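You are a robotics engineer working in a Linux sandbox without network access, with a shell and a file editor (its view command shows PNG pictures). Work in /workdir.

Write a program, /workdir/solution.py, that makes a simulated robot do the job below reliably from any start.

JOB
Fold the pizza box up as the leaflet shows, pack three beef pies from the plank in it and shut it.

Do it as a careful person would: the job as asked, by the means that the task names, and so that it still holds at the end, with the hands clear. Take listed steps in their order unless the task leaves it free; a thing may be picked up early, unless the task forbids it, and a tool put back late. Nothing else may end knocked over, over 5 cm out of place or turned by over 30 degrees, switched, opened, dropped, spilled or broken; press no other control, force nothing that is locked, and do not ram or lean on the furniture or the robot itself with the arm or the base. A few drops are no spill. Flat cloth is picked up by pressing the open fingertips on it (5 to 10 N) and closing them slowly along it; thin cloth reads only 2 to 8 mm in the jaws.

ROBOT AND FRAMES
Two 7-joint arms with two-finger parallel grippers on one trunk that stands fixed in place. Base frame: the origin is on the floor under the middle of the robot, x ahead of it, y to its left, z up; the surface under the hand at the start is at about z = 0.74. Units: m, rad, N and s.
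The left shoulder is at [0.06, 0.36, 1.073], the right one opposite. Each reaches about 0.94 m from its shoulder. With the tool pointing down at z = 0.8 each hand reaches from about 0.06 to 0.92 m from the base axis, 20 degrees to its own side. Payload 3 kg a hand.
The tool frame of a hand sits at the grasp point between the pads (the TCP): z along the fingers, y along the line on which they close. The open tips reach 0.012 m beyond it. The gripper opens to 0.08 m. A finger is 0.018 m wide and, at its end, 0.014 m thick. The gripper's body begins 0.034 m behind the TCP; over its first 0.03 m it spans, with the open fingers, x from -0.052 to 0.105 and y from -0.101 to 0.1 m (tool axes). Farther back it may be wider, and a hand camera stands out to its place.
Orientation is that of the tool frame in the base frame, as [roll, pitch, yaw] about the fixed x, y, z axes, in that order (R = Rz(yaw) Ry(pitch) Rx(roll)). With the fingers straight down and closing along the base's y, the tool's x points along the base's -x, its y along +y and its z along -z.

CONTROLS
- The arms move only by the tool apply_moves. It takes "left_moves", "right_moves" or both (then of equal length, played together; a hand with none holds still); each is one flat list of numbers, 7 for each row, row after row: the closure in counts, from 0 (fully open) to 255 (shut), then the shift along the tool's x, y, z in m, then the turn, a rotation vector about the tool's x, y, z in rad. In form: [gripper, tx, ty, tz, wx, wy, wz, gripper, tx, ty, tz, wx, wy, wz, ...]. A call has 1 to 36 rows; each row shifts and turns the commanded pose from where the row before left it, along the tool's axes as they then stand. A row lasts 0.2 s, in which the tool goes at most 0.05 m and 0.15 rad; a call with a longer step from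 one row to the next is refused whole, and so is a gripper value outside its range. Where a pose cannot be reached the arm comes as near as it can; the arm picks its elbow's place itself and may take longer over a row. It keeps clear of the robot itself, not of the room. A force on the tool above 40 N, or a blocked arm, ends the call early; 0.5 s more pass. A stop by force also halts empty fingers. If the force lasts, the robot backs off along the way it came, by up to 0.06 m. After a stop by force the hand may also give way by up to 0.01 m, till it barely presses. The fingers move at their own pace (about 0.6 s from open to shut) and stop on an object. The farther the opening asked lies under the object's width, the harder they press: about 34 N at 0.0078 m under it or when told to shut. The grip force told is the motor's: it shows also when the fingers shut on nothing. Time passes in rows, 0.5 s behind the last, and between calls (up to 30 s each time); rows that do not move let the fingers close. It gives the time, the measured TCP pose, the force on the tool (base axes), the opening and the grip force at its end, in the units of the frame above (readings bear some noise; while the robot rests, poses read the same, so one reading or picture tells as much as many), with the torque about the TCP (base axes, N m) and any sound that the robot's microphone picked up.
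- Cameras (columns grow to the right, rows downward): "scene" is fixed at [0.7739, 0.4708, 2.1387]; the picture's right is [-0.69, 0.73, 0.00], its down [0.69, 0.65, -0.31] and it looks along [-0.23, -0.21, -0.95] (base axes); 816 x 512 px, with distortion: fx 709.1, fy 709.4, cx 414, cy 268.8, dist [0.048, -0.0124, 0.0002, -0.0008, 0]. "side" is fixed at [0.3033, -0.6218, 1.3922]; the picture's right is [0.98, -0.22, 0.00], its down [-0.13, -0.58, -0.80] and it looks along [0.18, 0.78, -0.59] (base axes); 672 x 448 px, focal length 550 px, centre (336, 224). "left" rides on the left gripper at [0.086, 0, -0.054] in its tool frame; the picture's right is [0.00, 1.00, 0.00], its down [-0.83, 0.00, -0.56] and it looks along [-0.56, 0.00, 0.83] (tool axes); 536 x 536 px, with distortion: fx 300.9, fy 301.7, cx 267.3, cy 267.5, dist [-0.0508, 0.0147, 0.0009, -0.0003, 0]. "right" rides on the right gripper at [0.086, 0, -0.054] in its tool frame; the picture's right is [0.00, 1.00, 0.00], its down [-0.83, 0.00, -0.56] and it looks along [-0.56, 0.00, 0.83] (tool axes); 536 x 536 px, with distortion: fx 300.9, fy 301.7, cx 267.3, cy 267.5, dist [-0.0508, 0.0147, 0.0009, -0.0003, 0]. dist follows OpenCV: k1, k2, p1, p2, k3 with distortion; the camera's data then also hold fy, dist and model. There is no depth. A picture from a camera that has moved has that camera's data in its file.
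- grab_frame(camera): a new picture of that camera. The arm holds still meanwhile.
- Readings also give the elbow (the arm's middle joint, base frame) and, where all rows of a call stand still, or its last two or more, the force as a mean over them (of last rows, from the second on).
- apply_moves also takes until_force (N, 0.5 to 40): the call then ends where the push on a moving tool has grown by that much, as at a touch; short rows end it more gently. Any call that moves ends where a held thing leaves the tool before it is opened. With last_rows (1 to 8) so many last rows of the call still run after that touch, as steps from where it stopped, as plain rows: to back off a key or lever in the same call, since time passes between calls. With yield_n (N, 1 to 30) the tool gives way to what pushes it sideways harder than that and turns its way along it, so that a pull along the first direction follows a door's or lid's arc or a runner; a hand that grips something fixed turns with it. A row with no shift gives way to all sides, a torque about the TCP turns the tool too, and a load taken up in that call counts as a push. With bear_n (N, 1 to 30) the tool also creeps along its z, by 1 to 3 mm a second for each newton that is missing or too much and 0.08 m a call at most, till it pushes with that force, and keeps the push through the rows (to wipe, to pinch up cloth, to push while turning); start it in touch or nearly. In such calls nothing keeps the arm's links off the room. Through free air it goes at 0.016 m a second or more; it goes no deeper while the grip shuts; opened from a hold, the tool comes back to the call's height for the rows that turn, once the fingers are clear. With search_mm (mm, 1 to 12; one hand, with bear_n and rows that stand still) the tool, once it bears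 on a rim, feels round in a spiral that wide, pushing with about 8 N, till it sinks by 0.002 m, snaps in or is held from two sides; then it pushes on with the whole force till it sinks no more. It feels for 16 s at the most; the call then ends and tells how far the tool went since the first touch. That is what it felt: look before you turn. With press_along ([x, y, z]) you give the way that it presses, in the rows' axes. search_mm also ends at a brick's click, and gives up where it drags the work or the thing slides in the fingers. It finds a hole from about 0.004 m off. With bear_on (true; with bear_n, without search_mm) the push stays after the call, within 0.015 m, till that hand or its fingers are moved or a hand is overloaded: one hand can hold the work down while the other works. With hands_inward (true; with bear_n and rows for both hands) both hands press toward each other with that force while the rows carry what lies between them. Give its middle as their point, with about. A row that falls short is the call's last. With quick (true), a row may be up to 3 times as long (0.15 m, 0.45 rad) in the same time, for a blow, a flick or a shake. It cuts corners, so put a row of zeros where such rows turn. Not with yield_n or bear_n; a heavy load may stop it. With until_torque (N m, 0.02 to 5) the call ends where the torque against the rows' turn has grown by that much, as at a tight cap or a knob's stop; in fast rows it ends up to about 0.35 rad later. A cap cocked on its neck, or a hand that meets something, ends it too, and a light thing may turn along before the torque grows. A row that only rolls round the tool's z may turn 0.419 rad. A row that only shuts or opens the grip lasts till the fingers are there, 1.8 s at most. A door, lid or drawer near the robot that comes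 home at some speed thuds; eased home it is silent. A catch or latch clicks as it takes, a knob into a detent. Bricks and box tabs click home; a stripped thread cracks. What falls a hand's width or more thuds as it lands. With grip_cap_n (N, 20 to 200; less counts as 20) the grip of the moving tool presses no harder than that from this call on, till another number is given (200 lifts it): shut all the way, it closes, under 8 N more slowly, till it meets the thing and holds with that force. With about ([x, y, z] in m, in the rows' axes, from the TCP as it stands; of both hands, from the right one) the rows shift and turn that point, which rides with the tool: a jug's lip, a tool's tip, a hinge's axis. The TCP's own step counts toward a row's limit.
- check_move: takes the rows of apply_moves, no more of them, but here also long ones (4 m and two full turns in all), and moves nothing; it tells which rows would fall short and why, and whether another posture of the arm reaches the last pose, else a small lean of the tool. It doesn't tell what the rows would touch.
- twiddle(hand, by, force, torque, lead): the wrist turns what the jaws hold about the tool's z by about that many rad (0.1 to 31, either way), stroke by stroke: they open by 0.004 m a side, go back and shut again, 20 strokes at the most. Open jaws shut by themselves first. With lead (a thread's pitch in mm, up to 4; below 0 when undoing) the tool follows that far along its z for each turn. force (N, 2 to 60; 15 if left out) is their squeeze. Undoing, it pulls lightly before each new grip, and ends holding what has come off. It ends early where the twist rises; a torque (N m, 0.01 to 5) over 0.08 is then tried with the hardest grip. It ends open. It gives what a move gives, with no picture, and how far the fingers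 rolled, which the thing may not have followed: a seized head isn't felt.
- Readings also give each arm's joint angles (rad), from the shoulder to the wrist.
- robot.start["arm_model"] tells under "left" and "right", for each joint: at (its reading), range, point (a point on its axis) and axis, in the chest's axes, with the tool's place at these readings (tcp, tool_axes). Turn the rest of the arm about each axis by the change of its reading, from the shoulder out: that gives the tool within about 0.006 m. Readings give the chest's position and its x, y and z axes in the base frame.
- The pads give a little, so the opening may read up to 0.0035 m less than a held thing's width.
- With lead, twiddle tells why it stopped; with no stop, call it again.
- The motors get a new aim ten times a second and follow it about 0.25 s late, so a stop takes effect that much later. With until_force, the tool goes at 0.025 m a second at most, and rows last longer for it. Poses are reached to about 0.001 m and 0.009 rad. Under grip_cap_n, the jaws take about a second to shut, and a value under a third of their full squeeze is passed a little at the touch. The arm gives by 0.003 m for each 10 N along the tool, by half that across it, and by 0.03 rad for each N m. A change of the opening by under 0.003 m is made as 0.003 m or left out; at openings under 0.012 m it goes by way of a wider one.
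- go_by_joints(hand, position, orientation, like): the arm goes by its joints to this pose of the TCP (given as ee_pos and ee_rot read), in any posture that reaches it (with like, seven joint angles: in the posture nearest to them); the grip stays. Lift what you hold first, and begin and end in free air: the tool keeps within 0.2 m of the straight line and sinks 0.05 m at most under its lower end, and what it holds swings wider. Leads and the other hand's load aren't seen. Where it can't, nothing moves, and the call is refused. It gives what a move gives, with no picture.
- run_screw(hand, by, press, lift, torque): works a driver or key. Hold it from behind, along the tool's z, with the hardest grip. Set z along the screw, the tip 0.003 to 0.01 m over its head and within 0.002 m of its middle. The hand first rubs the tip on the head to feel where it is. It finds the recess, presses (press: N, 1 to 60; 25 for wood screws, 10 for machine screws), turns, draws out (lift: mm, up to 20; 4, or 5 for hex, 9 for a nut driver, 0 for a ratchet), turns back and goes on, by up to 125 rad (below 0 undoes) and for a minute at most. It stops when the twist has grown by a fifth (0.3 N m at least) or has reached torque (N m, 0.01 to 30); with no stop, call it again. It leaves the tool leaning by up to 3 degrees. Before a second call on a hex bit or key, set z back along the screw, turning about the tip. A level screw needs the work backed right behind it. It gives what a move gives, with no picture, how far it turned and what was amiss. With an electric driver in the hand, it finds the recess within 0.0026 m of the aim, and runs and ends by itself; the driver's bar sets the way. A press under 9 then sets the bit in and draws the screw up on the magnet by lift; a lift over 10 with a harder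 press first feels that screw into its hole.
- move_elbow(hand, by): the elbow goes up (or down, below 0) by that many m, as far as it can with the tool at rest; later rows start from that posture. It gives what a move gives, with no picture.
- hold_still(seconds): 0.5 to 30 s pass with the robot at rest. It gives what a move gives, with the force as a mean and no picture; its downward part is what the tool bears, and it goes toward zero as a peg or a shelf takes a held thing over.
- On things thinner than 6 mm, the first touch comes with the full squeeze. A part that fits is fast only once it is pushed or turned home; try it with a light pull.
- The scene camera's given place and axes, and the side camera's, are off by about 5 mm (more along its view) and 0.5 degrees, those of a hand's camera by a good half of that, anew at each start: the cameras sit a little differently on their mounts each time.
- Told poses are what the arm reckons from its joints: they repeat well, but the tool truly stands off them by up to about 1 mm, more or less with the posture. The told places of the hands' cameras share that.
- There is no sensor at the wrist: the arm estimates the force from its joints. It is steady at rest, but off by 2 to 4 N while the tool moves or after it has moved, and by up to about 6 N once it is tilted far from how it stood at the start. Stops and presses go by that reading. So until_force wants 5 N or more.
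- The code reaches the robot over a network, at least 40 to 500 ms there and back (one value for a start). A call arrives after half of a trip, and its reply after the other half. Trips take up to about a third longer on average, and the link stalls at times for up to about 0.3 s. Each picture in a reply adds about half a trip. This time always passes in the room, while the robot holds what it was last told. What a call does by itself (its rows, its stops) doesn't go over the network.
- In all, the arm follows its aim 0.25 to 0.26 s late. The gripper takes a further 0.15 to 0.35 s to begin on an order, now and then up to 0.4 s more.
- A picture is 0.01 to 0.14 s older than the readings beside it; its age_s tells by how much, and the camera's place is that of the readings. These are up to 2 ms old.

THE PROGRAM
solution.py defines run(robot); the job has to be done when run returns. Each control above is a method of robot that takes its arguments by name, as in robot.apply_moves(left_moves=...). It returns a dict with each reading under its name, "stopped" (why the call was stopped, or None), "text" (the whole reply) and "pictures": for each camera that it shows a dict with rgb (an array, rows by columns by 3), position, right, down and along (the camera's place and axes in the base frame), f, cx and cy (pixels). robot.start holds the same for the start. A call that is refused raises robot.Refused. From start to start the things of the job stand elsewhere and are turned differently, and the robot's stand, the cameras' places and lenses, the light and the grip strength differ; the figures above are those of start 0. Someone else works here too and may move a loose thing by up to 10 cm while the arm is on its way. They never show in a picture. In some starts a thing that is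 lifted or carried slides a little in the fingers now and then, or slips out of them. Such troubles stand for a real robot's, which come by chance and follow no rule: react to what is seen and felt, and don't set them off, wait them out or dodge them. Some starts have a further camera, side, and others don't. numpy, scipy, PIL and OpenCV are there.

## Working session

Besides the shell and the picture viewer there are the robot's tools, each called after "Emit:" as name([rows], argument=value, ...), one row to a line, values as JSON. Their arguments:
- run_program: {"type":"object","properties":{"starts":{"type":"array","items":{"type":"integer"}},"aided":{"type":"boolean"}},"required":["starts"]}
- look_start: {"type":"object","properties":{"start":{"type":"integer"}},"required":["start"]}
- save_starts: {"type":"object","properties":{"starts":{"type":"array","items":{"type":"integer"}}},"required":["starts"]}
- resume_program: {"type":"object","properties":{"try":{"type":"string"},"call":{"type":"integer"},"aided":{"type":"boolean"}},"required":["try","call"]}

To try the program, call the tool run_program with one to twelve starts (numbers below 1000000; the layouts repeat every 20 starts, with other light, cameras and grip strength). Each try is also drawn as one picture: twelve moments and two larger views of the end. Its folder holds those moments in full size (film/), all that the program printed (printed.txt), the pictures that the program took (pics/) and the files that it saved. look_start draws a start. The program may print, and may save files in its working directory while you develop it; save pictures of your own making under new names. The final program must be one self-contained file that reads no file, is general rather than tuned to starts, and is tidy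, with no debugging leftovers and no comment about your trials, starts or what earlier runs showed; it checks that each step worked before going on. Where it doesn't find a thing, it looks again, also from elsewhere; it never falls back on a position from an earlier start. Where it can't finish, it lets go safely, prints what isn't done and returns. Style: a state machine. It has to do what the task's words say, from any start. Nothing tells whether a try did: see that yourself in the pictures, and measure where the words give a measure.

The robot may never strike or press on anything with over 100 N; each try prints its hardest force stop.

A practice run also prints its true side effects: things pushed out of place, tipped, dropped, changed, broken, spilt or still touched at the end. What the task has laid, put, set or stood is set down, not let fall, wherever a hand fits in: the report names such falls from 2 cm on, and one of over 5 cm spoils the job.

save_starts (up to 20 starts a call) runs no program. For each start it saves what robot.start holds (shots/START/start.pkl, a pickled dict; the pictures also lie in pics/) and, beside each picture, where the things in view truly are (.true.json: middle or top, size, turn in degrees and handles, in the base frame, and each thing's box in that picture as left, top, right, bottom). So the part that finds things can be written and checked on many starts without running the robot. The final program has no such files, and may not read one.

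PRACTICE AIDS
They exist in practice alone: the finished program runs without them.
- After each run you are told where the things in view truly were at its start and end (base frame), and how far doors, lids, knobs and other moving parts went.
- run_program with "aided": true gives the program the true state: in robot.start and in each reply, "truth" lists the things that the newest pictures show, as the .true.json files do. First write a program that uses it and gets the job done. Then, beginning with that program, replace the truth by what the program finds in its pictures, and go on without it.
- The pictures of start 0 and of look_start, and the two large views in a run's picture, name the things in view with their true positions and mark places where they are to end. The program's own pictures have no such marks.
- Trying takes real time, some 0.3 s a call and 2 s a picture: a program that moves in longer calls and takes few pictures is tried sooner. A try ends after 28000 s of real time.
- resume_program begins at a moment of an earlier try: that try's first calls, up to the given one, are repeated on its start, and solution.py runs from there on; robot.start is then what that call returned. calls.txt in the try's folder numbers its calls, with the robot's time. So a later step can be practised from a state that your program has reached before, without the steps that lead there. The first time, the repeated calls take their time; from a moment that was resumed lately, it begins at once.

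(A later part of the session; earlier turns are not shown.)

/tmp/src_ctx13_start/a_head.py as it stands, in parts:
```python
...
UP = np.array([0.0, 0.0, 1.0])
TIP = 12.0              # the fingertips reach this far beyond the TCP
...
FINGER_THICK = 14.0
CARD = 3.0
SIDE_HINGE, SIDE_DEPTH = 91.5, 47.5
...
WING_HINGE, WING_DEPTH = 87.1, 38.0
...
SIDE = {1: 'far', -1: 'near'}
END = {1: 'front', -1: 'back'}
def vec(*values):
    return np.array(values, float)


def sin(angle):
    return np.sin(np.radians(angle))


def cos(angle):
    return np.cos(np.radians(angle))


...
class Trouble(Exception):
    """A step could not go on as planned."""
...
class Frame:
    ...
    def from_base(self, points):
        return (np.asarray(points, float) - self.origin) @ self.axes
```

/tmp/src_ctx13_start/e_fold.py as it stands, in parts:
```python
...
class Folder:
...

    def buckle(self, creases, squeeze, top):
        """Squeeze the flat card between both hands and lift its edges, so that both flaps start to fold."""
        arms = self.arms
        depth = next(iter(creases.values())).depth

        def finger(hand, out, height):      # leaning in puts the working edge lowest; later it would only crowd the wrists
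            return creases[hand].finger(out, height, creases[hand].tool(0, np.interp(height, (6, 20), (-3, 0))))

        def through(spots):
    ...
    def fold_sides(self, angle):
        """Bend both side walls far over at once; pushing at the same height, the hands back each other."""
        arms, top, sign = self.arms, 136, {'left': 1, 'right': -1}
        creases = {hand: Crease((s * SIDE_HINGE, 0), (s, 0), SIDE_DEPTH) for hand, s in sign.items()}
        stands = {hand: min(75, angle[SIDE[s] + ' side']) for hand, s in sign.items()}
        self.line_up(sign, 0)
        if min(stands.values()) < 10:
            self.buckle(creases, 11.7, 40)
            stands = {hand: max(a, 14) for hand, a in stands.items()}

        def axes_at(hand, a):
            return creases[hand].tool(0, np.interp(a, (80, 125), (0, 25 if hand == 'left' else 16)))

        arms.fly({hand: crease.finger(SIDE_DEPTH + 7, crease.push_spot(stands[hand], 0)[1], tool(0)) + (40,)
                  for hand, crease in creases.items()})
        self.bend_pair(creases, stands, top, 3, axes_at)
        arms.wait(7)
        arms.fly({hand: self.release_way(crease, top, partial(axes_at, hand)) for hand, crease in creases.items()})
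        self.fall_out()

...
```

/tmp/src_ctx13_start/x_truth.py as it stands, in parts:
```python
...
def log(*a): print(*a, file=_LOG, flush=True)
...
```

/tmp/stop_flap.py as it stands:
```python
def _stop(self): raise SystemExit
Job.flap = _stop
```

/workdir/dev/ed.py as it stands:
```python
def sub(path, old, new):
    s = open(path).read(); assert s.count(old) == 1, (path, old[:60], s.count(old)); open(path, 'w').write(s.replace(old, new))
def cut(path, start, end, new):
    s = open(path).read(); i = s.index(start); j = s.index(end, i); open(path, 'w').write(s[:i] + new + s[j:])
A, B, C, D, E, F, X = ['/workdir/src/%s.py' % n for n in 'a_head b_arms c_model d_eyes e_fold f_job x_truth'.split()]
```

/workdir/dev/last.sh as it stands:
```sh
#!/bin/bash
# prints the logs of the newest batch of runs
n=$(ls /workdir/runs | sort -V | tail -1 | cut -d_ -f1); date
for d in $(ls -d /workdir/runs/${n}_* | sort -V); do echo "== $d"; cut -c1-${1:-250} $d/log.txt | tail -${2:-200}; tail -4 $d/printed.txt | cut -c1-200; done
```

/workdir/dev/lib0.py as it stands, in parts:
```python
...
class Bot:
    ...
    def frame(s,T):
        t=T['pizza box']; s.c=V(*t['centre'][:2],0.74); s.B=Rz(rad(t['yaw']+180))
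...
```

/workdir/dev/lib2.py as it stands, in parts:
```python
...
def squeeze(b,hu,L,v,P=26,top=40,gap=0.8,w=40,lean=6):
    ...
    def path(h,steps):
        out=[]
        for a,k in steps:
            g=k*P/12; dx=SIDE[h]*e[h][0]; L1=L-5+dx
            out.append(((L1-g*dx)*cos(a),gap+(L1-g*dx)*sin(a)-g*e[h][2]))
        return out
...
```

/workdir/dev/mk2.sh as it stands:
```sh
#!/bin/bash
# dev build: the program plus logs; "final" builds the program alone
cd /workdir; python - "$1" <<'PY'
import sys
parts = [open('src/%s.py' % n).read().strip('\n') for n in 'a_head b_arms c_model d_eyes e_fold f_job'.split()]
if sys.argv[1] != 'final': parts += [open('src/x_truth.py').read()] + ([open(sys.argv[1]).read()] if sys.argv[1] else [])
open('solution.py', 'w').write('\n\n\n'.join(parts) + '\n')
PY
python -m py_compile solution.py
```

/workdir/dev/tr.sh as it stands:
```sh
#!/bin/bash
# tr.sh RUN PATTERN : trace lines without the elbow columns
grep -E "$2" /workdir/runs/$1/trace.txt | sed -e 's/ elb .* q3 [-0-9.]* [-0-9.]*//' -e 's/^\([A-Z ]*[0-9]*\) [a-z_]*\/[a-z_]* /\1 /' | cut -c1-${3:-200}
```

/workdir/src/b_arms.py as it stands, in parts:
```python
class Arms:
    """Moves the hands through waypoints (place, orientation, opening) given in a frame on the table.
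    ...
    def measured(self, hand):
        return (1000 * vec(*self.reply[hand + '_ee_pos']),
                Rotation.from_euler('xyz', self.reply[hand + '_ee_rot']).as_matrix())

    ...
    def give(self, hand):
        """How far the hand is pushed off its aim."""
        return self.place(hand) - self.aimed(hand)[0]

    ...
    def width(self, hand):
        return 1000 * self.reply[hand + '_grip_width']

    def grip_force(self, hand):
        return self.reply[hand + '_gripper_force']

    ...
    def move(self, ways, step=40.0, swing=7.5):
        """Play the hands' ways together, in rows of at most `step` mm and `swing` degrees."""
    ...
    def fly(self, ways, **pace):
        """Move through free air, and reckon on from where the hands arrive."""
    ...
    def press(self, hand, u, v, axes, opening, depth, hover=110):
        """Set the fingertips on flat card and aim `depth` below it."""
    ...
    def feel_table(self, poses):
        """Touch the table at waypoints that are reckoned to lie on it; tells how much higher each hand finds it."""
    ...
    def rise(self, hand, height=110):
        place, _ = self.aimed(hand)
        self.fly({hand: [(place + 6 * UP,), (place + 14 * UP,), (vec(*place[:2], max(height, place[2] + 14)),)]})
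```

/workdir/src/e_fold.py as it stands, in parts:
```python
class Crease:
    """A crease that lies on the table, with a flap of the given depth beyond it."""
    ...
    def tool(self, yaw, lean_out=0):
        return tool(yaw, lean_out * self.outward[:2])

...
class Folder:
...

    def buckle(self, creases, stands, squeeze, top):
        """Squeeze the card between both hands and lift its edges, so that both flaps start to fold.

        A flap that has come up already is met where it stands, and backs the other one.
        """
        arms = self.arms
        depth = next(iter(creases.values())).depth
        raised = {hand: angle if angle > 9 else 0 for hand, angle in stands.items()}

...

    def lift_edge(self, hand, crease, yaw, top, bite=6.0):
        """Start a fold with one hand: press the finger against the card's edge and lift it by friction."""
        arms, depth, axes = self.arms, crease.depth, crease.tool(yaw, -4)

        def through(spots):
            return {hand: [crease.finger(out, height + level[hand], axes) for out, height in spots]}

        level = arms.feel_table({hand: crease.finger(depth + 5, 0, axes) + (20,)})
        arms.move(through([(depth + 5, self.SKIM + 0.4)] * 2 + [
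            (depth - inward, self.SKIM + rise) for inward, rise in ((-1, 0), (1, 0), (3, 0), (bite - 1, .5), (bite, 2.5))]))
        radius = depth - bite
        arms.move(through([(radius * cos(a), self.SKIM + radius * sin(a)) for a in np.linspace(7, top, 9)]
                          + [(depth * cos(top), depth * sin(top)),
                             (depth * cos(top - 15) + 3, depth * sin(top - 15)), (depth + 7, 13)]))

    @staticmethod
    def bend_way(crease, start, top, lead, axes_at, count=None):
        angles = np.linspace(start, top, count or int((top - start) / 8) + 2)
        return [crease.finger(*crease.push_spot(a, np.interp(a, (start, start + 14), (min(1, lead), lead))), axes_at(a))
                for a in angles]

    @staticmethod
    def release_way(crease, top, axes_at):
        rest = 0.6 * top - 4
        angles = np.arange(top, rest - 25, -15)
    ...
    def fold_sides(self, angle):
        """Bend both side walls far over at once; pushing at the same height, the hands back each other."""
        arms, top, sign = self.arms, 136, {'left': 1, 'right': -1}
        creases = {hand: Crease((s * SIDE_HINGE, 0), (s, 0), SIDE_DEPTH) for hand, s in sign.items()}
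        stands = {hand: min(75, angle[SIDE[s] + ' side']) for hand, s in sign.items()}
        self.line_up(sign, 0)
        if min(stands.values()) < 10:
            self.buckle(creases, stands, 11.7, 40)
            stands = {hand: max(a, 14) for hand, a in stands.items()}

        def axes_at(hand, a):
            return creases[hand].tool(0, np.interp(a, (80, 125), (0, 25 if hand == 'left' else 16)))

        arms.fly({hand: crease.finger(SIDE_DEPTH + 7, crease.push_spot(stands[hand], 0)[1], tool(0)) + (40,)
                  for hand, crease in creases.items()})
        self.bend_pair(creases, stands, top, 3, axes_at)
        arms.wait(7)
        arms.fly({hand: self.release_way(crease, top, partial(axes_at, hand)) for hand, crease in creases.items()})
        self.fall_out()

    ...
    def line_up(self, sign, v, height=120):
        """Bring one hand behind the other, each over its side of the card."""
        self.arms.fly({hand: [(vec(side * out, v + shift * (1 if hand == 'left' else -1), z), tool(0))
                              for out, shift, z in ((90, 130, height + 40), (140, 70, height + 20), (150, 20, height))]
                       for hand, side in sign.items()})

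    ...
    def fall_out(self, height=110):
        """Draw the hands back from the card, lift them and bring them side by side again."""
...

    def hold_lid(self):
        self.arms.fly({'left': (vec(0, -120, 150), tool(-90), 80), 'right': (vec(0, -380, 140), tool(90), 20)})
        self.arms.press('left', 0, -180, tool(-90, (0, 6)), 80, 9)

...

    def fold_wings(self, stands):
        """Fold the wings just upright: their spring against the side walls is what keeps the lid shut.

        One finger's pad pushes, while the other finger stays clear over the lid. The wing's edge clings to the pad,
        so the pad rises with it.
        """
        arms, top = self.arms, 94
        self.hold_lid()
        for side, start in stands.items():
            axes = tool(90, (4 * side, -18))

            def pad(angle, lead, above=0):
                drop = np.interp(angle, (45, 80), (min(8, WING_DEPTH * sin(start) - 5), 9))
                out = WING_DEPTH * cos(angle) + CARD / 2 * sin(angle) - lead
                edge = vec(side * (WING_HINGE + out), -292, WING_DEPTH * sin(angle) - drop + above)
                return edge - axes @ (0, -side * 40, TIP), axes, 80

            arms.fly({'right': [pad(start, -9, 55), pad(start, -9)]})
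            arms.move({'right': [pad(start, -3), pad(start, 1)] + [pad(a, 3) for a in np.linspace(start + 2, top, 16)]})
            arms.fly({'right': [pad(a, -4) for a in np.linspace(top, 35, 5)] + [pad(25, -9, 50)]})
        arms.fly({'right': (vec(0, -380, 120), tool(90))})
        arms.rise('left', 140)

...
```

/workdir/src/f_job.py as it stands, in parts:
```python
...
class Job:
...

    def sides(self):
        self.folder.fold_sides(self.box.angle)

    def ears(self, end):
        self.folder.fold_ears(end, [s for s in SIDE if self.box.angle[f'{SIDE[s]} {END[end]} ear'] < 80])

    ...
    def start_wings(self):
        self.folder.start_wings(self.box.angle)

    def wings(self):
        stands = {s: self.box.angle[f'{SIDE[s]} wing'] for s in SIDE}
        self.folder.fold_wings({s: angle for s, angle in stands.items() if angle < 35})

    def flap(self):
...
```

Emit:
resume_program(try="107_start30", call=200, aided=true)

```text
start 30: the program ran to its end; ended at 523 s after 73 calls; force stops 0; side effects: pz box right dust is still touched; pz box left dust is still touched; picture: runs/110_start30/film.png
truly, at the start (base frame, m): pizza box middle [0.606, 0.196, 0.741], turned 171.0 degrees; beef pie middle [0.68, 0.505, 0.766], turned -94.0 degrees; pizza box inside top [0.606, 0.194, 0.743], turned 171.0 degrees; beef pie middle [0.581, 0.499, 0.766], turned -54.0 degrees; beef pie middle [0.484, 0.517, 0.766], turned -14.0 degrees; pizza box back wall middle [0.588, 0.077, 0.741], turned to -0.0 degrees (shut 90.0, open 0.0); pizza box right back ear middle [0.474, 0.095, 0.741], turned to 0.0 degrees (shut 90.0, open 0.0); pizza box right side middle [0.492, 0.214, 0.741], turned to 0.0 degrees (shut 90.0, open 0.0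); pizza box left back ear middle [0.702, 0.06, 0.741], turned to 0.0 degrees (shut 90.0, open 0.0); pizza box lid middle [0.57, -0.037, 0.741], turned to 0.0 degrees (shut 90.0, open 0.0); plank middle [0.581, 0.505, 0.746], turned 86.0 degrees; pizza box left side middle [0.72, 0.178, 0.741], turned to 0.0 degrees (shut 90.0, open 0.0); pizza box right front ear middle [0.511, 0.335, 0.741], turned to -0.0 degrees (shut 90.0, open 0.0); pizza box right lid wing middle [0.465, -0.024, 0.741], turned to 0.0 degrees (shut 90.0, open 0.0); pizza box left lid wing middle [0.674, -0.057, 0.741], turned to 0.0 degrees (shut 90.0, open 0.0); pizza box front wall middle [0.625, 0.315, 0.741], turned to -0.0 degrees (shut 90.0, open 0.0)
truly, at the end (base frame, m): pizza box middle [0.5, -0.023, 0.746], turned -180.0 degrees; beef pie middle [0.68, 0.505, 0.766], turned -94.0 degrees; pizza box inside top [0.5, -0.025, 0.747], turned -180.0 degrees; beef pie middle [0.581, 0.499, 0.766], turned -54.0 degrees; beef pie middle [0.484, 0.517, 0.766], turned -14.0 degrees; pizza box right lid wing middle [0.396, -0.263, 0.751], turned to 0.7 degrees (shut 90.0, open 0.0); pizza box left lid wing middle [0.606, -0.262, 0.746], turned to 16.9 degrees (shut 90.0, open 0.0); pizza box lid middle [0.501, -0.259, 0.746], turned to -0.0 degrees (shut 90.0, open 0.0); pizza box left back ear middle [0.567, -0.116, 0.767], turned to 90.4 degrees (shut 90.0, open 0.0); pizza box right back ear middle [0.437, -0.116, 0.773], turned to 91.0 degrees (shut 90.0, open 0.0); pizza box lid flap middle [0.502, -0.37, 0.746], turned to 0.1 degrees (shut 90.0, open 0.0); pizza box back wall middle [0.501, -0.144, 0.746], turned to -0.1 degrees (shut 90.0, open 0.0); pizza box left side middle [0.593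, -0.023, 0.766], turned to 88.7 degrees (shut 90.0, open 0.0); pizza box right side middle [0.41, -0.023, 0.774], turned to 88.7 degrees (shut 90.0, open 0.0); pizza box inner wall middle [0.501, 0.067, 0.771], turned to 99.2 degrees (shut 90.0, open 0.0); pizza box wall top middle [0.502, 0.071, 0.794], turned to 79.8 degrees (shut 90.0, open 0.0)
truly, parts that move: pizza box back wall turns from 90 (shut) to 0 (open) degrees: -0 at the start, -0.1 to 0.1 on the way, -0.1 at the end; pizza box right back ear turns from 90 (shut) to 0 (open) degrees: 0 at the start, 0 to 91 on the way, 91 at the end; pizza box right side turns from 90 (shut) to 0 (open) degrees: 0 at the start, 0 to 88.7 on the way, 88.7 at the end; pizza box left back ear turns from 90 (shut) to 0 (open) degrees: 0 at the start, 0 to 90.4 on the way, 90.4 at the end; pizza box lid turns from 90 (shut) to 0 (open) degrees: 0 at the start, -0.1 to 0 on the way, -0 at the end; pizza box left side turns from 90 (shut) to 0 (open) degrees: 0 at the start, 0 to 88.7 on the way, 88.7 at the end; pizza box right front ear turns from 90 (shut) to 0 (open) degrees: -0 at the start, -0 to -0 on the way, -0 at the end; pizza box right lid wing turns from 90 (shut) to 0 (open) degrees: 0 at the start, 0 to 1.3 on the way, 0.7 at the end
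```

```bash
cd /workdir; dev/last.sh; dev/tr.sh 110_start30 "feel_table"; ls runs/110_start30/pics | tail -12
```

```text
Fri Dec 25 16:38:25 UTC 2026
== /workdir/runs/110_start30
find          t=471 box 503 -22 -0.2 front=90 top=80 inner=99 fS=89 fW=22 fFe=90 fBe=90 nS=89 nW=3 nFe=90 nBe=92 !TRUE [-0.1 -0.1 -0.2] nFe=0
0 aim [-138.5 -245.    13.7] give [-1.1 -0.2  0.1] F [ 1.4 -0.6 -0.8] r [-0.   0.1  0.2] 1.3 21.1 -0.1 0.1
1 aim [-138.5 -245.    13.7] give [-1.2 -0.2  0. ] F [ 1.4 -0.6 -0.9] r [0.1 0.3 0.1] 1.3 21.1 -0.1 0.1
2 aim [-134.5 -245.    13.3] give [-1.1  0.2 -0.3] F [-0.6 -0.3 -0.8] r [ 0.9 -0.3  0.2] -0.0 20.9 -0.0 0.0
3 aim [-132.5 -245.    13.3] give [-3.3 -0.3 -0.3] F [-5.   0.7 -0.2] r [ 2.  -0.2  1.2] -0.0 21.6 0.0 -0.0
4 aim [-130.5 -245.    14. ] give [-4.9 -0.6 -1.2] F [-8.4  1.3 -0.4] r [3.4 0.1 2.8] 0.1 22.6 0.0 -0.0
5 aim [-129.5 -245.    15.8] give [-5.8 -0.5 -1.4] F [-9.5  0.7 -1.8] r [4.1 0.1 3.4] 0.6 23.5 0.0 -0.0
6 aim [-128.5 -245.    17.3] give [-6.9 -0.6 -1.8] F [-11.2   1.1  -1.7] r [5.  0.2 3.8] 0.7 23.8 0.0 -0.0
0 aim [-123.3 -245.    18.7] give [-11.9  -1.2  -2.3] F [-20.8   2.2  -0.9] r [9.4 0.1 7.7] 0.7 18.0 0.0 -0.1
1 aim [-120.9 -245.    20. ] give [-14.4  -2.   -3.1] F [-25.8   2.2  -1.2] r [10.9  0.1  9. ] 0.7 16.8 0.0 -0.1
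2 aim [-119.2 -245.    21.4] give [-16.   -1.7  -3.1] F [-28.5   2.6  -0.5] r [12.2  0.   9.1] 0.7 15.9 0.0 -0.1
3 aim [-119.2 -245.    21.4] give [-16.   -1.6  -2.8] F [-28.7   3.1  -0.5] r [12.2  0.   9.1] 0.7 15.9 0.0 -0.1
4 aim [-119.  -245.    22.6] give [-16.3  -1.7  -2.7] F [-28.7   3.4  -0.5] r [12.2 -0.1  8.9] 0.7 15.9 0.0 -0.1
5 aim [-119.  -245.    22.6] give [-16.3  -1.7  -2.7] F [-28.8   3.7  -0.3] r [12.2 -0.1  8.9] 0.7 15.9 0.0 -0.1
6 aim [-118.6 -245.    24.1] give [-16.6  -2.5  -2.9] F [-30.1   4.2   0. ] r [12.2 -0.2  8.8] 0.7 16.2 0.0 -0.1
7 aim [-118.9 -245.    25.7] give [-16.4  -2.   -2.6] F [-28.9   4.    0.4] r [11.7 -0.3  8.3] 0.7 16.8 -0.0 -0.1
8 aim [-118.9 -245.    25.7] give [-16.4  -2.   -2.6] F [-28.8   4.    0.5] r [11.7 -0.3  8.3] 0.7 16.8 -0.0 -0.1
478 l[-138 -245 16] e[0.1 0.1 0.1] F[1 -0 -1] w40.2 g0 r[139 -245 15] e[0.3 0.1 -0.9] F[-3 0 1] w39.4 g0 fFe=90
481 l[-139 -245 10] e[-0.9 -0.1 -0.3] F[2 -0 -1] w40.2 g0 r[139 -245 13] e[0.1 0.2 2.6] F[-3 -1 4] w39.8 g0 
308_left.json
308_left.png
309_right.json
309_right.png
310_scene.json
310_scene.png
312_left.json
312_left.png
313_right.json
313_right.png
314_scene.json
314_scene.png
```

```bash
cd /workdir; python - <<'PY'
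import sys; sys.path.insert(0,'dev')
from ed import *
old = open('/tmp/src_ctx13_start/e_fold.py').read()
b = old[old.index("    def buckle(self, creases, squeeze, top):"):old.index("    def lift_edge")]
cut(E, "    def buckle(self, creases, stands, squeeze, top):", "    def lift_edge", b)
sub(E, "self.buckle(creases, stands, 11.7, 40)", "self.buckle(creases, 11.7, 40)")
sub(E, '''        arms, depth, axes = self.arms, crease.depth, crease.tool(yaw, -4)

        def through(spots):
            return {hand: [crease.finger(out, height + level[hand], axes) for out, height in spots]}

        level = arms.feel_table({hand: crease.finger(depth + 5, 0, axes) + (20,)})
''', '''        arms, depth, axes = self.arms, crease.depth, crease.tool(yaw, -4)
        askew = (10 + FINGER_THICK) * np.round(crease.outward @ axes[:, 1], 3)       # then a corner leads
        corner = -np.sign(askew) * (10 + FINGER_THICK) * axes[:, 1]

        def finger(out, height):
            return crease.finger(out, height, axes)[0] - corner, axes, 20

        def through(spots):
            return {hand: [finger(out, height + level[hand]) for out, height in spots]}

        level = arms.feel_table({hand: finger(depth + 5, 0)})
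''')
sub(E, '''        askew = (10 + FINGER_THICK) * np.round(crease.outward @ axes[:, 1], 3)       # then a corner leads
        corner = -np.sign(askew) * (10 + FINGER_THICK) * axes[:, 1]
''', '''        corner = -np.round(crease.outward @ axes[:, 1]) * (10 + FINGER_THICK) * axes[:, 1]      # leads if the hand is askew
''')
cut(E, "    def hold_lid(self):", "    def fold_wings", '''    def hold_flat(self, v):
        """The left hand bears on flat card at v, and leaves the right one room to work further back."""
        self.arms.fly({'left': (vec(0, v + 60, 150), tool(-90), 80), 'right': (vec(0, v - 200, 140), tool(90), 20)})
        self.arms.press('left', 0, v, tool(-90, (0, 6)), 80, 9)

    def start_alone(self, side, hinge, depth, v):
        """Start a flap whose partner is up already: squeezed against that one, the card would only tip."""
        self.hold_flat(v + 115)
        self.lift_edge('right', Crease((side * hinge, v), (side, 0), depth), 90 + 45 * side, 50, bite=5.5)
        self.arms.rise('right', 90)
        self.arms.fly({'right': (vec(0, v - 85, 120), tool(90))})
        self.arms.rise('left', 140)

    def start_wings(self, flat):
        if len(flat) == 1:
            return self.start_alone(*flat, WING_HINGE, WING_DEPTH, -295)
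        sign, v = {'left': -1, 'right': 1}, -245
        self.line_up(sign, v)
        self.buckle({hand: Crease((s * WING_HINGE, v), (s, 0), WING_DEPTH) for hand, s in sign.items()}, 13.7, 45)
        self.fall_out()

''')
s = open(E).read(); s = s.replace("self.hold_lid()", "self.hold_flat(-180)"); open(E,'w').write(s)
sub(F, "self.folder.start_wings(self.box.angle)", "self.folder.start_wings(self.lower_than(9, 'wing'))")
sub(F, '''        stands = {s: self.box.angle[f'{SIDE[s]} wing'] for s in SIDE}
        self.folder.fold_wings({s: angle for s, angle in stands.items() if angle < 35})
''', '''        self.folder.fold_wings(self.lower_than(35, 'wing'))
''')
sub(F, '''    def sides(self):
        self.folder.fold_sides(self.box.angle)
''', '''    def lower_than(self, limit, name):
        """The angles of those of a pair of flaps that stand lower than the limit, by side."""
        return {s: angle for s in SIDE for angle in [self.box.angle[f'{SIDE[s]} {name}']] if angle < limit}

    def sides(self):
        flat = self.lower_than(10, 'side')
        if len(flat) == 1:
            self.folder.start_alone(*flat, SIDE_HINGE, SIDE_DEPTH, -70)
        else:
            self.folder.fold_sides(self.box.angle)
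''')
sub(F, "[s for s in SIDE if self.box.angle[f'{SIDE[s]} {END[end]} ear'] < 80]", "self.lower_than(80, f'{END[end]} ear')")
PY
python dev/rs.py 107_start30 start_wings:0 /tmp/stop_flap.py
```

```text
call 200 [503. -22.  -0.  90.  80.  99.   0.   0.   1.  89.  21.  90.  90.  89.
   3.  90.  92.]
```

Emit:
resume_program(try="107_start30", call=200, aided=true)

```text
start 30: the program ran to its end; ended at 655 s after 89 calls; force stops 3, the hardest at 40 N; side effects: none; picture: runs/111_start30/film.png
truly, at the start (base frame, m): pizza box middle [0.606, 0.196, 0.741], turned 171.0 degrees; beef pie middle [0.68, 0.505, 0.766], turned -94.0 degrees; pizza box inside top [0.606, 0.194, 0.743], turned 171.0 degrees; beef pie middle [0.581, 0.499, 0.766], turned -54.0 degrees; beef pie middle [0.484, 0.517, 0.766], turned -14.0 degrees; pizza box back wall middle [0.588, 0.077, 0.741], turned to -0.0 degrees (shut 90.0, open 0.0); pizza box right back ear middle [0.474, 0.095, 0.741], turned to 0.0 degrees (shut 90.0, open 0.0); pizza box right side middle [0.492, 0.214, 0.741], turned to 0.0 degrees (shut 90.0, open 0.0); pizza box left back ear middle [0.702, 0.06, 0.741], turned to 0.0 degrees (shut 90.0, open 0.0); pizza box lid middle [0.57, -0.037, 0.741], turned to 0.0 degrees (shut 90.0, open 0.0); plank middle [0.581, 0.505, 0.746], turned 86.0 degrees; pizza box left side middle [0.72, 0.178, 0.741], turned to 0.0 degrees (shut 90.0, open 0.0); pizza box right front ear middle [0.511, 0.335, 0.741], turned to -0.0 degrees (shut 90.0, open 0.0); pizza box right lid wing middle [0.465, -0.024, 0.741], turned to 0.0 degrees (shut 90.0, open 0.0); pizza box left lid wing middle [0.674, -0.057, 0.741], turned to 0.0 degrees (shut 90.0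, open 0.0); pizza box front wall middle [0.625, 0.315, 0.741], turned to -0.0 degrees (shut 90.0, open 0.0)
truly, at the end (base frame, m): pizza box middle [0.496, -0.021, 0.742], turned -173.0 degrees; beef pie middle [0.68, 0.505, 0.766], turned -94.0 degrees; pizza box inside top [0.496, -0.022, 0.743], turned -173.0 degrees; beef pie middle [0.581, 0.499, 0.766], turned -54.0 degrees; beef pie middle [0.484, 0.517, 0.766], turned -14.0 degrees; pizza box wall top middle [0.484, 0.072, 0.79], turned to 79.8 degrees (shut 90.0, open 0.0); pizza box inner wall middle [0.484, 0.068, 0.767], turned to 99.2 degrees (shut 90.0, open 0.0); pizza box front wall middle [0.483, 0.075, 0.766], turned to 89.5 degrees (shut 90.0, open 0.0); pizza box lid middle [0.526, -0.255, 0.741], turned to 0.0 degrees (shut 90.0, open 0.0); pizza box left side middle [0.587, -0.009, 0.766], turned to 88.7 degrees (shut 90.0, open 0.0); pizza box right side middle [0.404, -0.032, 0.766], turned to 88.7 degrees (shut 90.0, open 0.0); pizza box left lid wing middle [0.63, -0.245, 0.748], turned to 20.9 degrees (shut 90.0, open 0.0); pizza box back wall middle [0.511, -0.14, 0.742], turned to -0.0 degrees (shut 90.0, open 0.0); pizza box right lid wing middle [0.422, -0.272, 0.742], turned to 3.0 degrees (shut 90.0, open 0.0); pizza box right back ear middle [0.443, -0.121, 0.766], turned to 91.0 degrees (shut 90.0, open 0.0); pizza box left back ear middle [0.572, -0.105, 0.766], turned to 90.3 degrees (shut 90.0, open 0.0)
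truly, parts that move: pizza box back wall turns from 90 (shut) to 0 (open) degrees: -0 at the start, -0.2 to 0.1 on the way, -0 at the end; pizza box right back ear turns from 90 (shut) to 0 (open) degrees: 0 at the start, 0 to 91 on the way, 91 at the end; pizza box right side turns from 90 (shut) to 0 (open) degrees: 0 at the start, 0 to 88.7 on the way, 88.7 at the end; pizza box left back ear turns from 90 (shut) to 0 (open) degrees: 0 at the start, 0 to 90.4 on the way, 90.3 at the end; pizza box lid turns from 90 (shut) to 0 (open) degrees: 0 at the start, -0.1 to 0.2 on the way, 0 at the end; pizza box left side turns from 90 (shut) to 0 (open) degrees: 0 at the start, 0 to 88.7 on the way, 88.7 at the end; pizza box right front ear turns from 90 (shut) to 0 (open) degrees: -0 at the start, -0 to -0 on the way, -0 at the end; pizza box right lid wing turns from 90 (shut) to 0 (open) degrees: 0 at the start, 0 to 3.7 on the way, 3 at the end
While lifting the wings: stopped in row 11 (left hand): the force on the tool passed its limit at 40 N (the readings are from after the stop); the commanded pose is now the measured one
While lifting the wings: stopped in row 12 (left hand): the force on the tool passed its limit at 40 N (the readings are from after the stop); the commanded pose is now the measured one
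While lifting the wings: stopped in row 12 (left hand): the force on the tool passed its limit at 40 N (the readings are from after the stop); the commanded pose is now the measured one
Not finished: lifting the wings did not succeed, and the steps after it are not done.
```

```bash
cd /workdir; dev/last.sh; dev/tr.sh 111_start30 "lift_edge|fold_wings" | head -24
```

```text
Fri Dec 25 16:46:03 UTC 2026
== /workdir/runs/111_start30
find          t=471 box 503 -22 -0.2 front=90 top=80 inner=99 fS=89 fW=22 fFe=90 fBe=90 nS=89 nW=3 nFe=90 nBe=92 !TRUE [-0.1 -0.1 -0.2] nFe=0
start_wings   t=507 box 501 -22 1.0  !TRUE [ 0.1 -0.1 -0.2] nFe=0
STOP 526 lift_edge/start_alone r[-134 -286 40] e[0 0 0] F[-2 -0 -0] w20.3 g0 elb 67 -6 y168 q3 0.4 0.1 nW=1
    stopped in row 11 (left hand): the force on the tool passed its limit at 40 N (the readings are from after the
  TROUBLE stopped in row 11 (left hand): the force on the tool passed its limit at 40 N (t
start_wings   t=541 box 501 -21 2.7  !TRUE [-0.   0.1 -0.2] nFe=0
start_wings   t=579 box 499 -21 3.4  !TRUE [ 0.3  0.  -0.2] nFe=0
STOP 599 lift_edge/start_alone r[-135 -285 42] e[0 0 0] F[-1 -0 -0] w20.3 g0 elb 66 -6 y168 q3 0.4 0.1 
    stopped in row 12 (left hand): the force on the tool passed its limit at 40 N (the readings are from after the
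  TROUBLE stopped in row 12 (left hand): the force on the tool passed its limit at 40 N (t
start_wings   t=613 box 497 -21 5.5  !TRUE [ 0.   0.  -0.2] nFe=0
STOP 634 lift_edge/start_alone r[-136 -285 40] e[0 0 0] F[-2 -0 0] w20.7 g0 elb 66 -20 y169 q3 0.4 0.2 
    stopped in row 12 (left hand): the force on the tool passed its limit at 40 N (the readings are from after the
  TROUBLE stopped in row 12 (left hand): the force on the tool passed its limit at 40 N (t
start_wings   t=651 box 496 -21 7.2 nW=4 !TRUE [ 0.1 -0.2 -0.2] nFe=0
While lifting the wings: stopped in row 11 (left hand): the force on the tool passed its limit at 40 N (the readings are from after the stop); the commanded pose is now the measured one
While lifting the wings: stopped in row 12 (left hand): the force on the tool passed its limit at 40 N (the readings are from after the stop); the commanded pose is now the measured one
While lifting the wings: stopped in row 12 (left hand): the force on the tool passed its limit at 40 N (the readings are from after the stop); the commanded pose is now the measured one
Not finished: lifting the wings did not succeed, and the steps after it are not done.
483 r[-152 -284 16] e[0.1 0.3 -0.1] F[-2 1 1] w20.3 g0 
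486 r[-152 -284 12] e[0.3 0.2 0.6] F[-2 -1 -1] w20.3 g0 
488 r[-144 -286 16] e[-2.4 -1.5 -0.8] F[-7 -1 -2] w19.9 g0 nW=4
491 r[-155 -284 27] e[0 0.1 0.1] F[-2 -0 0] w20.3 g0 nW=0
519 r[-152 -285 16] e[1 -0.3 -0.6] F[-3 -1 0] w20.3 g0 
521 r[-153 -284 11] e[-0.3 0.2 0.4] F[-2 -0 -0] w20.3 g0 
524 r[-145 -285 16] e[-2.9 -0.8 -1.1] F[-8 -2 -1] w19.9 g0 nW=2
STOP 526 r[-134 -286 40] e[0 0 0] F[-2 -0 -0] w20.3 g0 nW=1
555 r[-153 -285 16] e[-0.3 -0.2 -0.1] F[-2 1 1] w19.5 g0 
558 r[-153 -284 12] e[-0.3 0.1 0.6] F[-1 0 -1] w19.5 g0 
560 r[-145 -285 16] e[-2.5 -1.1 -0.5] F[-7 -0 -3] w19.1 g0 nW=2
563 r[-154 -284 27] e[0.2 -0 0.4] F[-1 1 2] w19.5 g0 
591 r[-154 -284 17] e[-1.3 0 0.1] F[-2 1 -1] w20.3 g0 
594 r[-152 -285 14] e[0.1 -0.3 2.4] F[-6 -3 6] w20.3 g0 
596 r[-145 -285 16] e[-2.5 -0.8 -0.3] F[-6 -2 -1] w20.3 g0 
STOP 599 r[-135 -285 42] e[0 0 0] F[-1 -0 -0] w20.3 g0 
627 r[-153 -284 18] e[-0.7 0.3 1.2] F[-1 -0 0] w20.7 g0 
629 r[-153 -284 13] e[-0.2 0 2.3] F[-4 -1 5] w20.7 g0 
631 r[-145 -285 16] e[-3.2 -0.7 -1 ] F[-8 -4 -1] w20.3 g0 
STOP 634 r[-136 -285 40] e[0 0 0] F[-2 -0 0] w20.7 g0 
```

```bash
cd /workdir; python - <<'PY'
import sys; sys.path.insert(0,'dev')
from ed import *
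old = open('/tmp/src_ctx13_start/e_fold.py').read()
b = old[old.index("    def lift_edge"):old.index("    @staticmethod\n    def bend_way")]
cut(E, "    def lift_edge", "    @staticmethod\n    def bend_way", b + '''    def pinch_up(self, hand, crease, yaw):
        """Start a fold with one hand: one finger bears on the card, the other closes on its edge and is tipped up.

        The fingers close a little faster than the fold needs, so the bearing one slips and limits the squeeze.
        """
        arms = self.arms

        def span(angle, opening, clear=0, height=-6):
            edge = crease.depth * sin(angle) + CARD / 2
            tilt = np.degrees(np.arcsin((edge - CARD) / (opening + FINGER_THICK)))
            axes = crease.tool(yaw, -tilt)
            middle = vec(crease.depth * cos(angle) + clear, edge + height) - opening / 2 * vec(cos(tilt), sin(tilt))
            return crease.hinge + middle[0] * crease.outward + middle[1] * UP - axes @ (0, 0, TIP), axes, opening

        arms.fly({hand: [span(0, 80, 5, height) for height in (100, 8, 3)]})
        arms.move({hand: span(0, 80, 5)}, step=2.5)
        if abs(arms.give(hand)[2] - 6) > 3:
            raise Trouble('the fingertips did not come down astride the crease')
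        arms.move({hand: [span(0, 76, 1)] * 2 + [span(0, 72)] * 4 + [
            span(angle, 72 - 3 * (angle // 10)) for angle in np.arange(2, 57, 2)]})
        arms.move({hand: [span(*spot) for spot in ((50, 57), (44, 60), (36, 63), (28, 66), (22, 72, 6), (22, 72, 6),
                                                   (22, 72, 6, 0), (22, 78, 9, 5))]})
        arms.rise(hand)

''')
cut(E, "    def hold_flat(self, v):", "    def fold_wings", '''    def hold_lid(self):
        self.arms.fly({'left': (vec(0, -120, 150), tool(-90), 80), 'right': (vec(0, -380, 140), tool(90), 20)})
        self.arms.press('left', 0, -180, tool(-90, (0, 6)), 80, 9)

    def start_flaps(self, sides, hinge, depth, v):
        self.arms.fly({'left': (vec(0, v + 250, 170), tool(-45)), 'right': (vec(0, v, 140), tool(90), 80)})
        for side in sides:
            self.pinch_up('right', Crease((side * hinge, v), (side, 0), depth), 90)

    def start_wings(self, sides):
        self.start_flaps(sides, WING_HINGE, WING_DEPTH, -250)

''')
s = open(E).read(); s = s.replace("self.hold_flat(-180)", "self.hold_lid()"); open(E,'w').write(s)
sub(F, "self.folder.start_alone(*flat, SIDE_HINGE, SIDE_DEPTH, -70)", "self.folder.start_flaps(flat, SIDE_HINGE, SIDE_DEPTH, 0)")
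PY
python dev/rs.py 107_start30 start_wings:0 /tmp/stop_flap.py
```

```text
call 200 [503. -22.  -0.  90.  80.  99.   0.   0.   1.  89.  21.  90.  90.  89.
   3.  90.  92.]
```

Emit:
resume_program(try="107_start30", call=200, aided=true)

```text
start 30: the program ran to its end; ended at 641 s after 77 calls; force stops 1, the hardest at 40 N; side effects: none; picture: runs/112_start30/film.png
truly, at the start (base frame, m): pizza box middle [0.606, 0.196, 0.741], turned 171.0 degrees; beef pie middle [0.68, 0.505, 0.766], turned -94.0 degrees; pizza box inside top [0.606, 0.194, 0.743], turned 171.0 degrees; beef pie middle [0.581, 0.499, 0.766], turned -54.0 degrees; beef pie middle [0.484, 0.517, 0.766], turned -14.0 degrees; pizza box back wall middle [0.588, 0.077, 0.741], turned to -0.0 degrees (shut 90.0, open 0.0); pizza box right back ear middle [0.474, 0.095, 0.741], turned to 0.0 degrees (shut 90.0, open 0.0); pizza box right side middle [0.492, 0.214, 0.741], turned to 0.0 degrees (shut 90.0, open 0.0); pizza box left back ear middle [0.702, 0.06, 0.741], turned to 0.0 degrees (shut 90.0, open 0.0); pizza box lid middle [0.57, -0.037, 0.741], turned to 0.0 degrees (shut 90.0, open 0.0); plank middle [0.581, 0.505, 0.746], turned 86.0 degrees; pizza box left side middle [0.72, 0.178, 0.741], turned to 0.0 degrees (shut 90.0, open 0.0); pizza box right front ear middle [0.511, 0.335, 0.741], turned to -0.0 degrees (shut 90.0, open 0.0); pizza box right lid wing middle [0.465, -0.024, 0.741], turned to 0.0 degrees (shut 90.0, open 0.0); pizza box left lid wing middle [0.674, -0.057, 0.741], turned to 0.0 degrees (shut 90.0, open 0.0); pizza box front wall middle [0.625, 0.315, 0.741], turned to -0.0 degrees (shut 90.0, open 0.0)
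truly, at the end (base frame, m): pizza box middle [0.504, -0.022, 0.742], turned -177.0 degrees; beef pie middle [0.68, 0.505, 0.766], turned -94.0 degrees; pizza box inside top [0.504, -0.024, 0.743], turned -177.0 degrees; beef pie middle [0.581, 0.499, 0.766], turned -54.0 degrees; beef pie middle [0.484, 0.517, 0.766], turned -14.0 degrees; pizza box wall top middle [0.499, 0.071, 0.79], turned to 79.8 degrees (shut 90.0, open 0.0); pizza box inner wall middle [0.499, 0.068, 0.767], turned to 99.2 degrees (shut 90.0, open 0.0); pizza box front wall middle [0.499, 0.075, 0.766], turned to 89.5 degrees (shut 90.0, open 0.0); pizza box left front ear middle [0.562, 0.075, 0.766], turned to 89.6 degrees (shut 90.0, open 0.0); pizza box lid middle [0.517, -0.258, 0.741], turned to 0.0 degrees (shut 90.0, open 0.0); pizza box left side middle [0.596, -0.017, 0.766], turned to 88.7 degrees (shut 90.0, open 0.0); pizza box right side middle [0.412, -0.027, 0.766], turned to 88.7 degrees (shut 90.0, open 0.0); pizza box right lid wing middle [0.417, -0.267, 0.754], turned to 43.0 degrees (shut 90.0, open 0.0); pizza box left lid wing middle [0.617, -0.256, 0.755], turned to 46.7 degrees (shut 90.0, open 0.0); pizza box back wall middle [0.511, -0.143, 0.742], turned to -0.0 degrees (shut 90.0, open 0.0); pizza box right back ear middle [0.444, -0.118, 0.766], turned to 91.0 degrees (shut 90.0, open 0.0)
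truly, parts that move: pizza box back wall turns from 90 (shut) to 0 (open) degrees: -0 at the start, -0.1 to 0.1 on the way, -0 at the end; pizza box right back ear turns from 90 (shut) to 0 (open) degrees: 0 at the start, 0 to 91 on the way, 91 at the end; pizza box right side turns from 90 (shut) to 0 (open) degrees: 0 at the start, 0 to 88.7 on the way, 88.7 at the end; pizza box left back ear turns from 90 (shut) to 0 (open) degrees: 0 at the start, 0 to 90.4 on the way, 90.3 at the end; pizza box lid turns from 90 (shut) to 0 (open) degrees: 0 at the start, -0.1 to 0.1 on the way, 0 at the end; pizza box left side turns from 90 (shut) to 0 (open) degrees: 0 at the start, 0 to 88.7 on the way, 88.7 at the end; pizza box right front ear turns from 90 (shut) to 0 (open) degrees: -0 at the start, -0 to -0 on the way, -0 at the end; pizza box right lid wing turns from 90 (shut) to 0 (open) degrees: 0 at the start, 0 to 87.4 on the way, 43 at the end
While lifting the wings: stopped in row 4 (right hand): the force on the tool passed its limit at 40 N (the readings are from after the stop); the commanded pose is now the measured one
```

```bash
cd /workdir; dev/last.sh; dev/tr.sh 112_start30 "pinch_up|fold_wings" | head -24
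```

```text
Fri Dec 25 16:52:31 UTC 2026
== /workdir/runs/112_start30
find          t=471 box 503 -22 -0.2 front=90 top=80 inner=99 fS=89 fW=22 fFe=90 fBe=90 nS=89 nW=3 nFe=90 nBe=92 !TRUE [-0.1 -0.1 -0.2] nFe=0
start_wings   t=504 box 507 -23 -0.2 nW=7 !TRUE [-0.2 -0.1 -0.2] nFe=0
STOP 516 pinch_up/start_flaps r[-88 -250 13] e[0 0 0] F[-3 1 1] w72.5 g0 elb 31 -4 y266 q3 0.3 -0.0 
    stopped in row 4 (right hand): the force on the tool passed its limit at 40 N (the readings are from after the
  TROUBLE stopped in row 4 (right hand): the force on the tool passed its limit at 40 N (t
start_wings   t=533 box 505 -24 -0.8 nW=5 !TRUE [-0.2  0.  -0.1] nFe=0
start_wings   t=566 box 510 -25 -1.0 nW=13 !TRUE [-0.   0.1 -0.2] nFe=0
wings         t=608 box 503 -22 2.6 fW=46 nW=32 !TRUE [ 0.1 -0.3 -0.2] nFe=0
wings         t=640 box 504 -22 2.9 nW=42 !TRUE [ 0.2 -0.3 -0.2] nFe=0
While lifting the wings: stopped in row 4 (right hand): the force on the tool passed its limit at 40 N (the readings are from after the stop); the commanded pose is now the measured one
479 r[-90 -250 16] e[-0.1 0.4 -0.9] F[-3 1 0] w79.6 g0 
480 r[-90 -250 13] e[0.3 0.2 5.1] F[-6 -1 13] w78.8 g0 
489 r[-77 -250 30] e[0.8 0.3 4.4] F[-5 0 12] w57.3 g0 nW=5
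492 r[-90 -250 27] e[1 -0.4 0.3] F[-3 2 -1] w78.4 g0 
493 r[-91 -250 110] e[0.3 -0.4 -0.1] F[-3 1 2] w78.4 g0 
512 r[-91 -250 17] e[-0.4 -0.3 -0.3] F[-3 -0 -0] w78.4 g0 
514 r[-90 -250 13] e[0.3 -0.3 5.1] F[-6 -4 10] w78.0 g0 
STOP 516 r[-88 -250 13] e[0 0 0] F[-3 1 1] w72.5 g0 
541 r[-91 -249 17] e[-0.9 1.2 -0 ] F[-1 -0 1] w80.0 g0 
542 r[-90 -250 13] e[0.8 -0.1 5.1] F[-4 1 11] w79.6 g0 
550 r[-77 -250 30] e[0.9 -0 4.3] F[-6 1 11] w55.4 g0 nW=11
553 r[-90 -250 27] e[0.6 -0.1 0.3] F[-2 -1 -1] w78.4 g0 
555 r[-90 -251 111] e[0.9 -1.1 0.6] F[-3 -2 -2] w78.4 g0 
573 l[-2 -120 151] e[-1.5 -0.2 0.7] F[1 0 -0] w80.0 g0 r[-0 -380 140] e[-0 -0.1 -0.1] F[-2 -1 0] w19.9 g0 
579 r[92 -295 21] e[-0.6 0.6 0.4] F[-1 1 1] w80.0 g0 
584 r[47 -297 44] e[3.2 -0.7 1 ] F[5 -2 2] w80.0 g0 fW=95
586 r[93 -296 72] e[0.6 0.3 -0.6] F[-0 -0 -0] w80.0 g0 fW=47
588 r[-95 -298 19] e[-0.6 -1.4 -0.1] F[-1 1 -1] w80.0 g0 
593 r[-46 -296 44] e[-2.4 0.6 0.5] F[-8 -2 2] w80.0 g0 nW=70
595 r[-92 -295 77] e[0.4 0.8 0.5] F[-1 -2 1] w80.0 g0 nW=33
597 r[ 0 -380 120] e[0.2 0.5 -0.3] F[-2 1 -0] w80.0 g0 
598 l[ 0 -179 140] e[0.5 0.9 0.1] F[0 -1 -1] w80.0 g0 
614 l[-1 -120 150] e[-1.1 -0.3 0 ] F[1 -1 -2] w80.0 g0 r[ 1 -381 140] e[1.2 -1.1 0 ] F[-3 -0 -1] w20.7 g0 
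620 r[-91 -296 26] e[-0.3 -0.1 -0.1] F[-2 -0 0] w80.0 g0 
```

```bash
cd /workdir; cat > /tmp/x1.py <<'PY'
_move0 = Arms.move
def _slow(s, ways, **k):
    import sys
    if sys._getframe(1).f_code.co_name != 'pinch_up' or len(ways['right']) < 20: return _move0(s, ways, **k)
    W = ways['right']
    for i in [0] + list(range(6, len(W), 3)):
        _move0(s, {'right': W[i:i + (3 if i else 6)]}, **k)
        T = {t['name'].replace('pizza box ', ''): t for t in s.robot.grab_frame(camera='scene')['truth']}
        p, R = s.measured('right'); w = s.width('right'); tips = [s.frame.from_base(p + R @ (0, y, TIP))[[0, 2]] for y in (w / 2, -w / 2)]
        log(i, 'tips', *tips, 'give', s.give('right'), 'F', vec(*s.reply['right_contact_force']).round(), 'w %.1f/%.0f g%.0f' % (w, s.opening['right'], s.grip_force('right')), 'nW', T['right lid wing']['now'], 'hinge', s.frame.from_base(1000 * vec(*T['right lid wing']['pivot']))[[0, 2]])
    raise SystemExit
Arms.move = _slow
PY
python dev/rs.py 107_start30 start_wings:0 /tmp/x1.py
```

```text
call 200 [503. -22.  -0.  90.  80.  99.   0.   0.   1.  89.  21.  90.  90.  89.
   3.  90.  92.]
```

Emit:
resume_program(try="107_start30", call=200, aided=true)

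```text
start 30: the program ran to its end; ended at 504 s after 31 calls; force stops 0; side effects: pz box lid is still touched; picture: runs/113_start30/film.png
truly, at the start (base frame, m): pizza box middle [0.606, 0.196, 0.741], turned 171.0 degrees; beef pie middle [0.68, 0.505, 0.766], turned -94.0 degrees; pizza box inside top [0.606, 0.194, 0.743], turned 171.0 degrees; beef pie middle [0.581, 0.499, 0.766], turned -54.0 degrees; beef pie middle [0.484, 0.517, 0.766], turned -14.0 degrees; pizza box back wall middle [0.588, 0.077, 0.741], turned to -0.0 degrees (shut 90.0, open 0.0); pizza box right back ear middle [0.474, 0.095, 0.741], turned to 0.0 degrees (shut 90.0, open 0.0); pizza box right side middle [0.492, 0.214, 0.741], turned to 0.0 degrees (shut 90.0, open 0.0); pizza box left back ear middle [0.702, 0.06, 0.741], turned to 0.0 degrees (shut 90.0, open 0.0); pizza box lid middle [0.57, -0.037, 0.741], turned to 0.0 degrees (shut 90.0, open 0.0); plank middle [0.581, 0.505, 0.746], turned 86.0 degrees; pizza box left side middle [0.72, 0.178, 0.741], turned to 0.0 degrees (shut 90.0, open 0.0); pizza box right front ear middle [0.511, 0.335, 0.741], turned to -0.0 degrees (shut 90.0, open 0.0); pizza box right lid wing middle [0.465, -0.024, 0.741], turned to 0.0 degrees (shut 90.0, open 0.0); pizza box left lid wing middle [0.674, -0.057, 0.741], turned to 0.0 degrees (shut 90.0, open 0.0); pizza box front wall middle [0.625, 0.315, 0.741], turned to -0.0 degrees (shut 90.0, open 0.0)
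truly, at the end (base frame, m): pizza box middle [0.502, -0.022, 0.742], turned 180.0 degrees; beef pie middle [0.68, 0.505, 0.766], turned -94.0 degrees; pizza box inside top [0.502, -0.024, 0.743], turned 180.0 degrees; beef pie middle [0.581, 0.499, 0.766], turned -54.0 degrees; beef pie middle [0.484, 0.517, 0.766], turned -14.0 degrees; pizza box right lid wing middle [0.395, -0.261, 0.741], turned to 0.1 degrees (shut 90.0, open 0.0); pizza box lid middle [0.501, -0.258, 0.741], turned to 0.0 degrees (shut 90.0, open 0.0); pizza box lid flap middle [0.5, -0.369, 0.742], turned to 0.1 degrees (shut 90.0, open 0.0); pizza box back wall middle [0.501, -0.143, 0.741], turned to -0.0 degrees (shut 90.0, open 0.0); pizza box wall top middle [0.502, 0.072, 0.79], turned to 79.8 degrees (shut 90.0, open 0.0); pizza box right back ear middle [0.436, -0.114, 0.766], turned to 91.0 degrees (shut 90.0, open 0.0); pizza box inner wall middle [0.502, 0.068, 0.767], turned to 99.2 degrees (shut 90.0, open 0.0); pizza box left side middle [0.594, -0.022, 0.766], turned to 88.7 degrees (shut 90.0, open 0.0); pizza box right side middle [0.41, -0.021, 0.766], turned to 88.7 degrees (shut 90.0, open 0.0); pizza box front wall middle [0.502, 0.075, 0.766], turned to 89.5 degrees (shut 90.0, open 0.0); pizza box left lid wing middle [0.605, -0.262, 0.748], turned to 21.0 degrees (shut 90.0, open 0.0)
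truly, parts that move: pizza box back wall turns from 90 (shut) to 0 (open) degrees: -0 at the start, -0.1 to 0.1 on the way, -0 at the end; pizza box right back ear turns from 90 (shut) to 0 (open) degrees: 0 at the start, 0 to 91 on the way, 91 at the end; pizza box right side turns from 90 (shut) to 0 (open) degrees: 0 at the start, 0 to 88.7 on the way, 88.7 at the end; pizza box left back ear turns from 90 (shut) to 0 (open) degrees: 0 at the start, 0 to 90.4 on the way, 90.4 at the end; pizza box lid turns from 90 (shut) to 0 (open) degrees: 0 at the start, -0.1 to 0 on the way, 0 at the end; pizza box left side turns from 90 (shut) to 0 (open) degrees: 0 at the start, 0 to 88.7 on the way, 88.7 at the end; pizza box right front ear turns from 90 (shut) to 0 (open) degrees: -0 at the start, -0 to -0 on the way, -0 at the end; pizza box right lid wing turns from 90 (shut) to 0 (open) degrees: 0 at the start, 0 to 10.6 on the way, 0.1 at the end
```

```bash
cd /workdir; dev/last.sh
```

```text
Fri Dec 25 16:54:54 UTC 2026
== /workdir/runs/113_start30
find          t=471 box 503 -22 -0.2 front=90 top=80 inner=99 fS=89 fW=22 fFe=90 fBe=90 nS=89 nW=3 nFe=90 nBe=92 !TRUE [-0.1 -0.1 -0.2] nFe=0
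0 tips [-123.8   -0.5] [-50.2   2.3] give [1.9 0.4 4.8] F [-5. -0. 10.] w 73.7/72 g7 nW 1.0 hinge [-84.   1.]
6 tips [-123.7    3.1] [-50.4   2.7] give [1.6 0.4 4.5] F [-3.  2.  8.] w 73.3/72 g6 nW 5.7 hinge [-84.   1.]
9 tips [-123.4    6.8] [-51.7   3. ] give [2.  0.2 4.2] F [-4.  0.  9.] w 71.8/69 g8 nW 10.6 hinge [-84.   1.]
12 tips [-121.8   10.4] [-52.3   3.6] give [1.7 0.2 4. ] F [-1.  1.  6.] w 69.8/69 g0 nW 0.0 hinge [-85.   1.]
15 tips [-118.7   14.1] [-54.    4.2] give [2.7 0.5 4. ] F [-1.  0.  8.] w 65.5/66 g0 nW 0.1 hinge [-86.   1.]
18 tips [-116.2   17.8] [-55.1   4.8] give [3.5 0.7 4. ] F [ 1. -0.  9.] w 62.4/63 g0 nW 0.1 hinge [-87.   1.]
21 tips [-114.8   20.9] [-55.1   5.5] give [2.3 0.4 3.9] F [-2. -2.  9.] w 61.6/63 g0 nW 0.1 hinge [-87.   1.]
24 tips [-111.9   24.3] [-56.2   6.4] give [2.7 0.4 4.2] F [-2.  2.  9.] w 58.5/60 g0 nW 0.1 hinge [-88.   1.]
27 tips [-111.6   27.4] [-55.6   6.7] give [0.8 0.4 4.2] F [-5.  0. 10.] w 59.7/60 g0 nW 0.1 hinge [-88.   1.]
30 tips [-107.6   29.9] [-56.    7.5] give [1.5 0.6 4.3] F [-3.  1. 10.] w 56.2/57 g0 nW 0.1 hinge [-88.   1.]
33 tips [-106.9   30.8] [-56.1   7.8] give [0.9 0.5 4.4] F [-4. -1. 10.] w 55.8/57 g0 nW 0.1 hinge [-88.   1.]
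```

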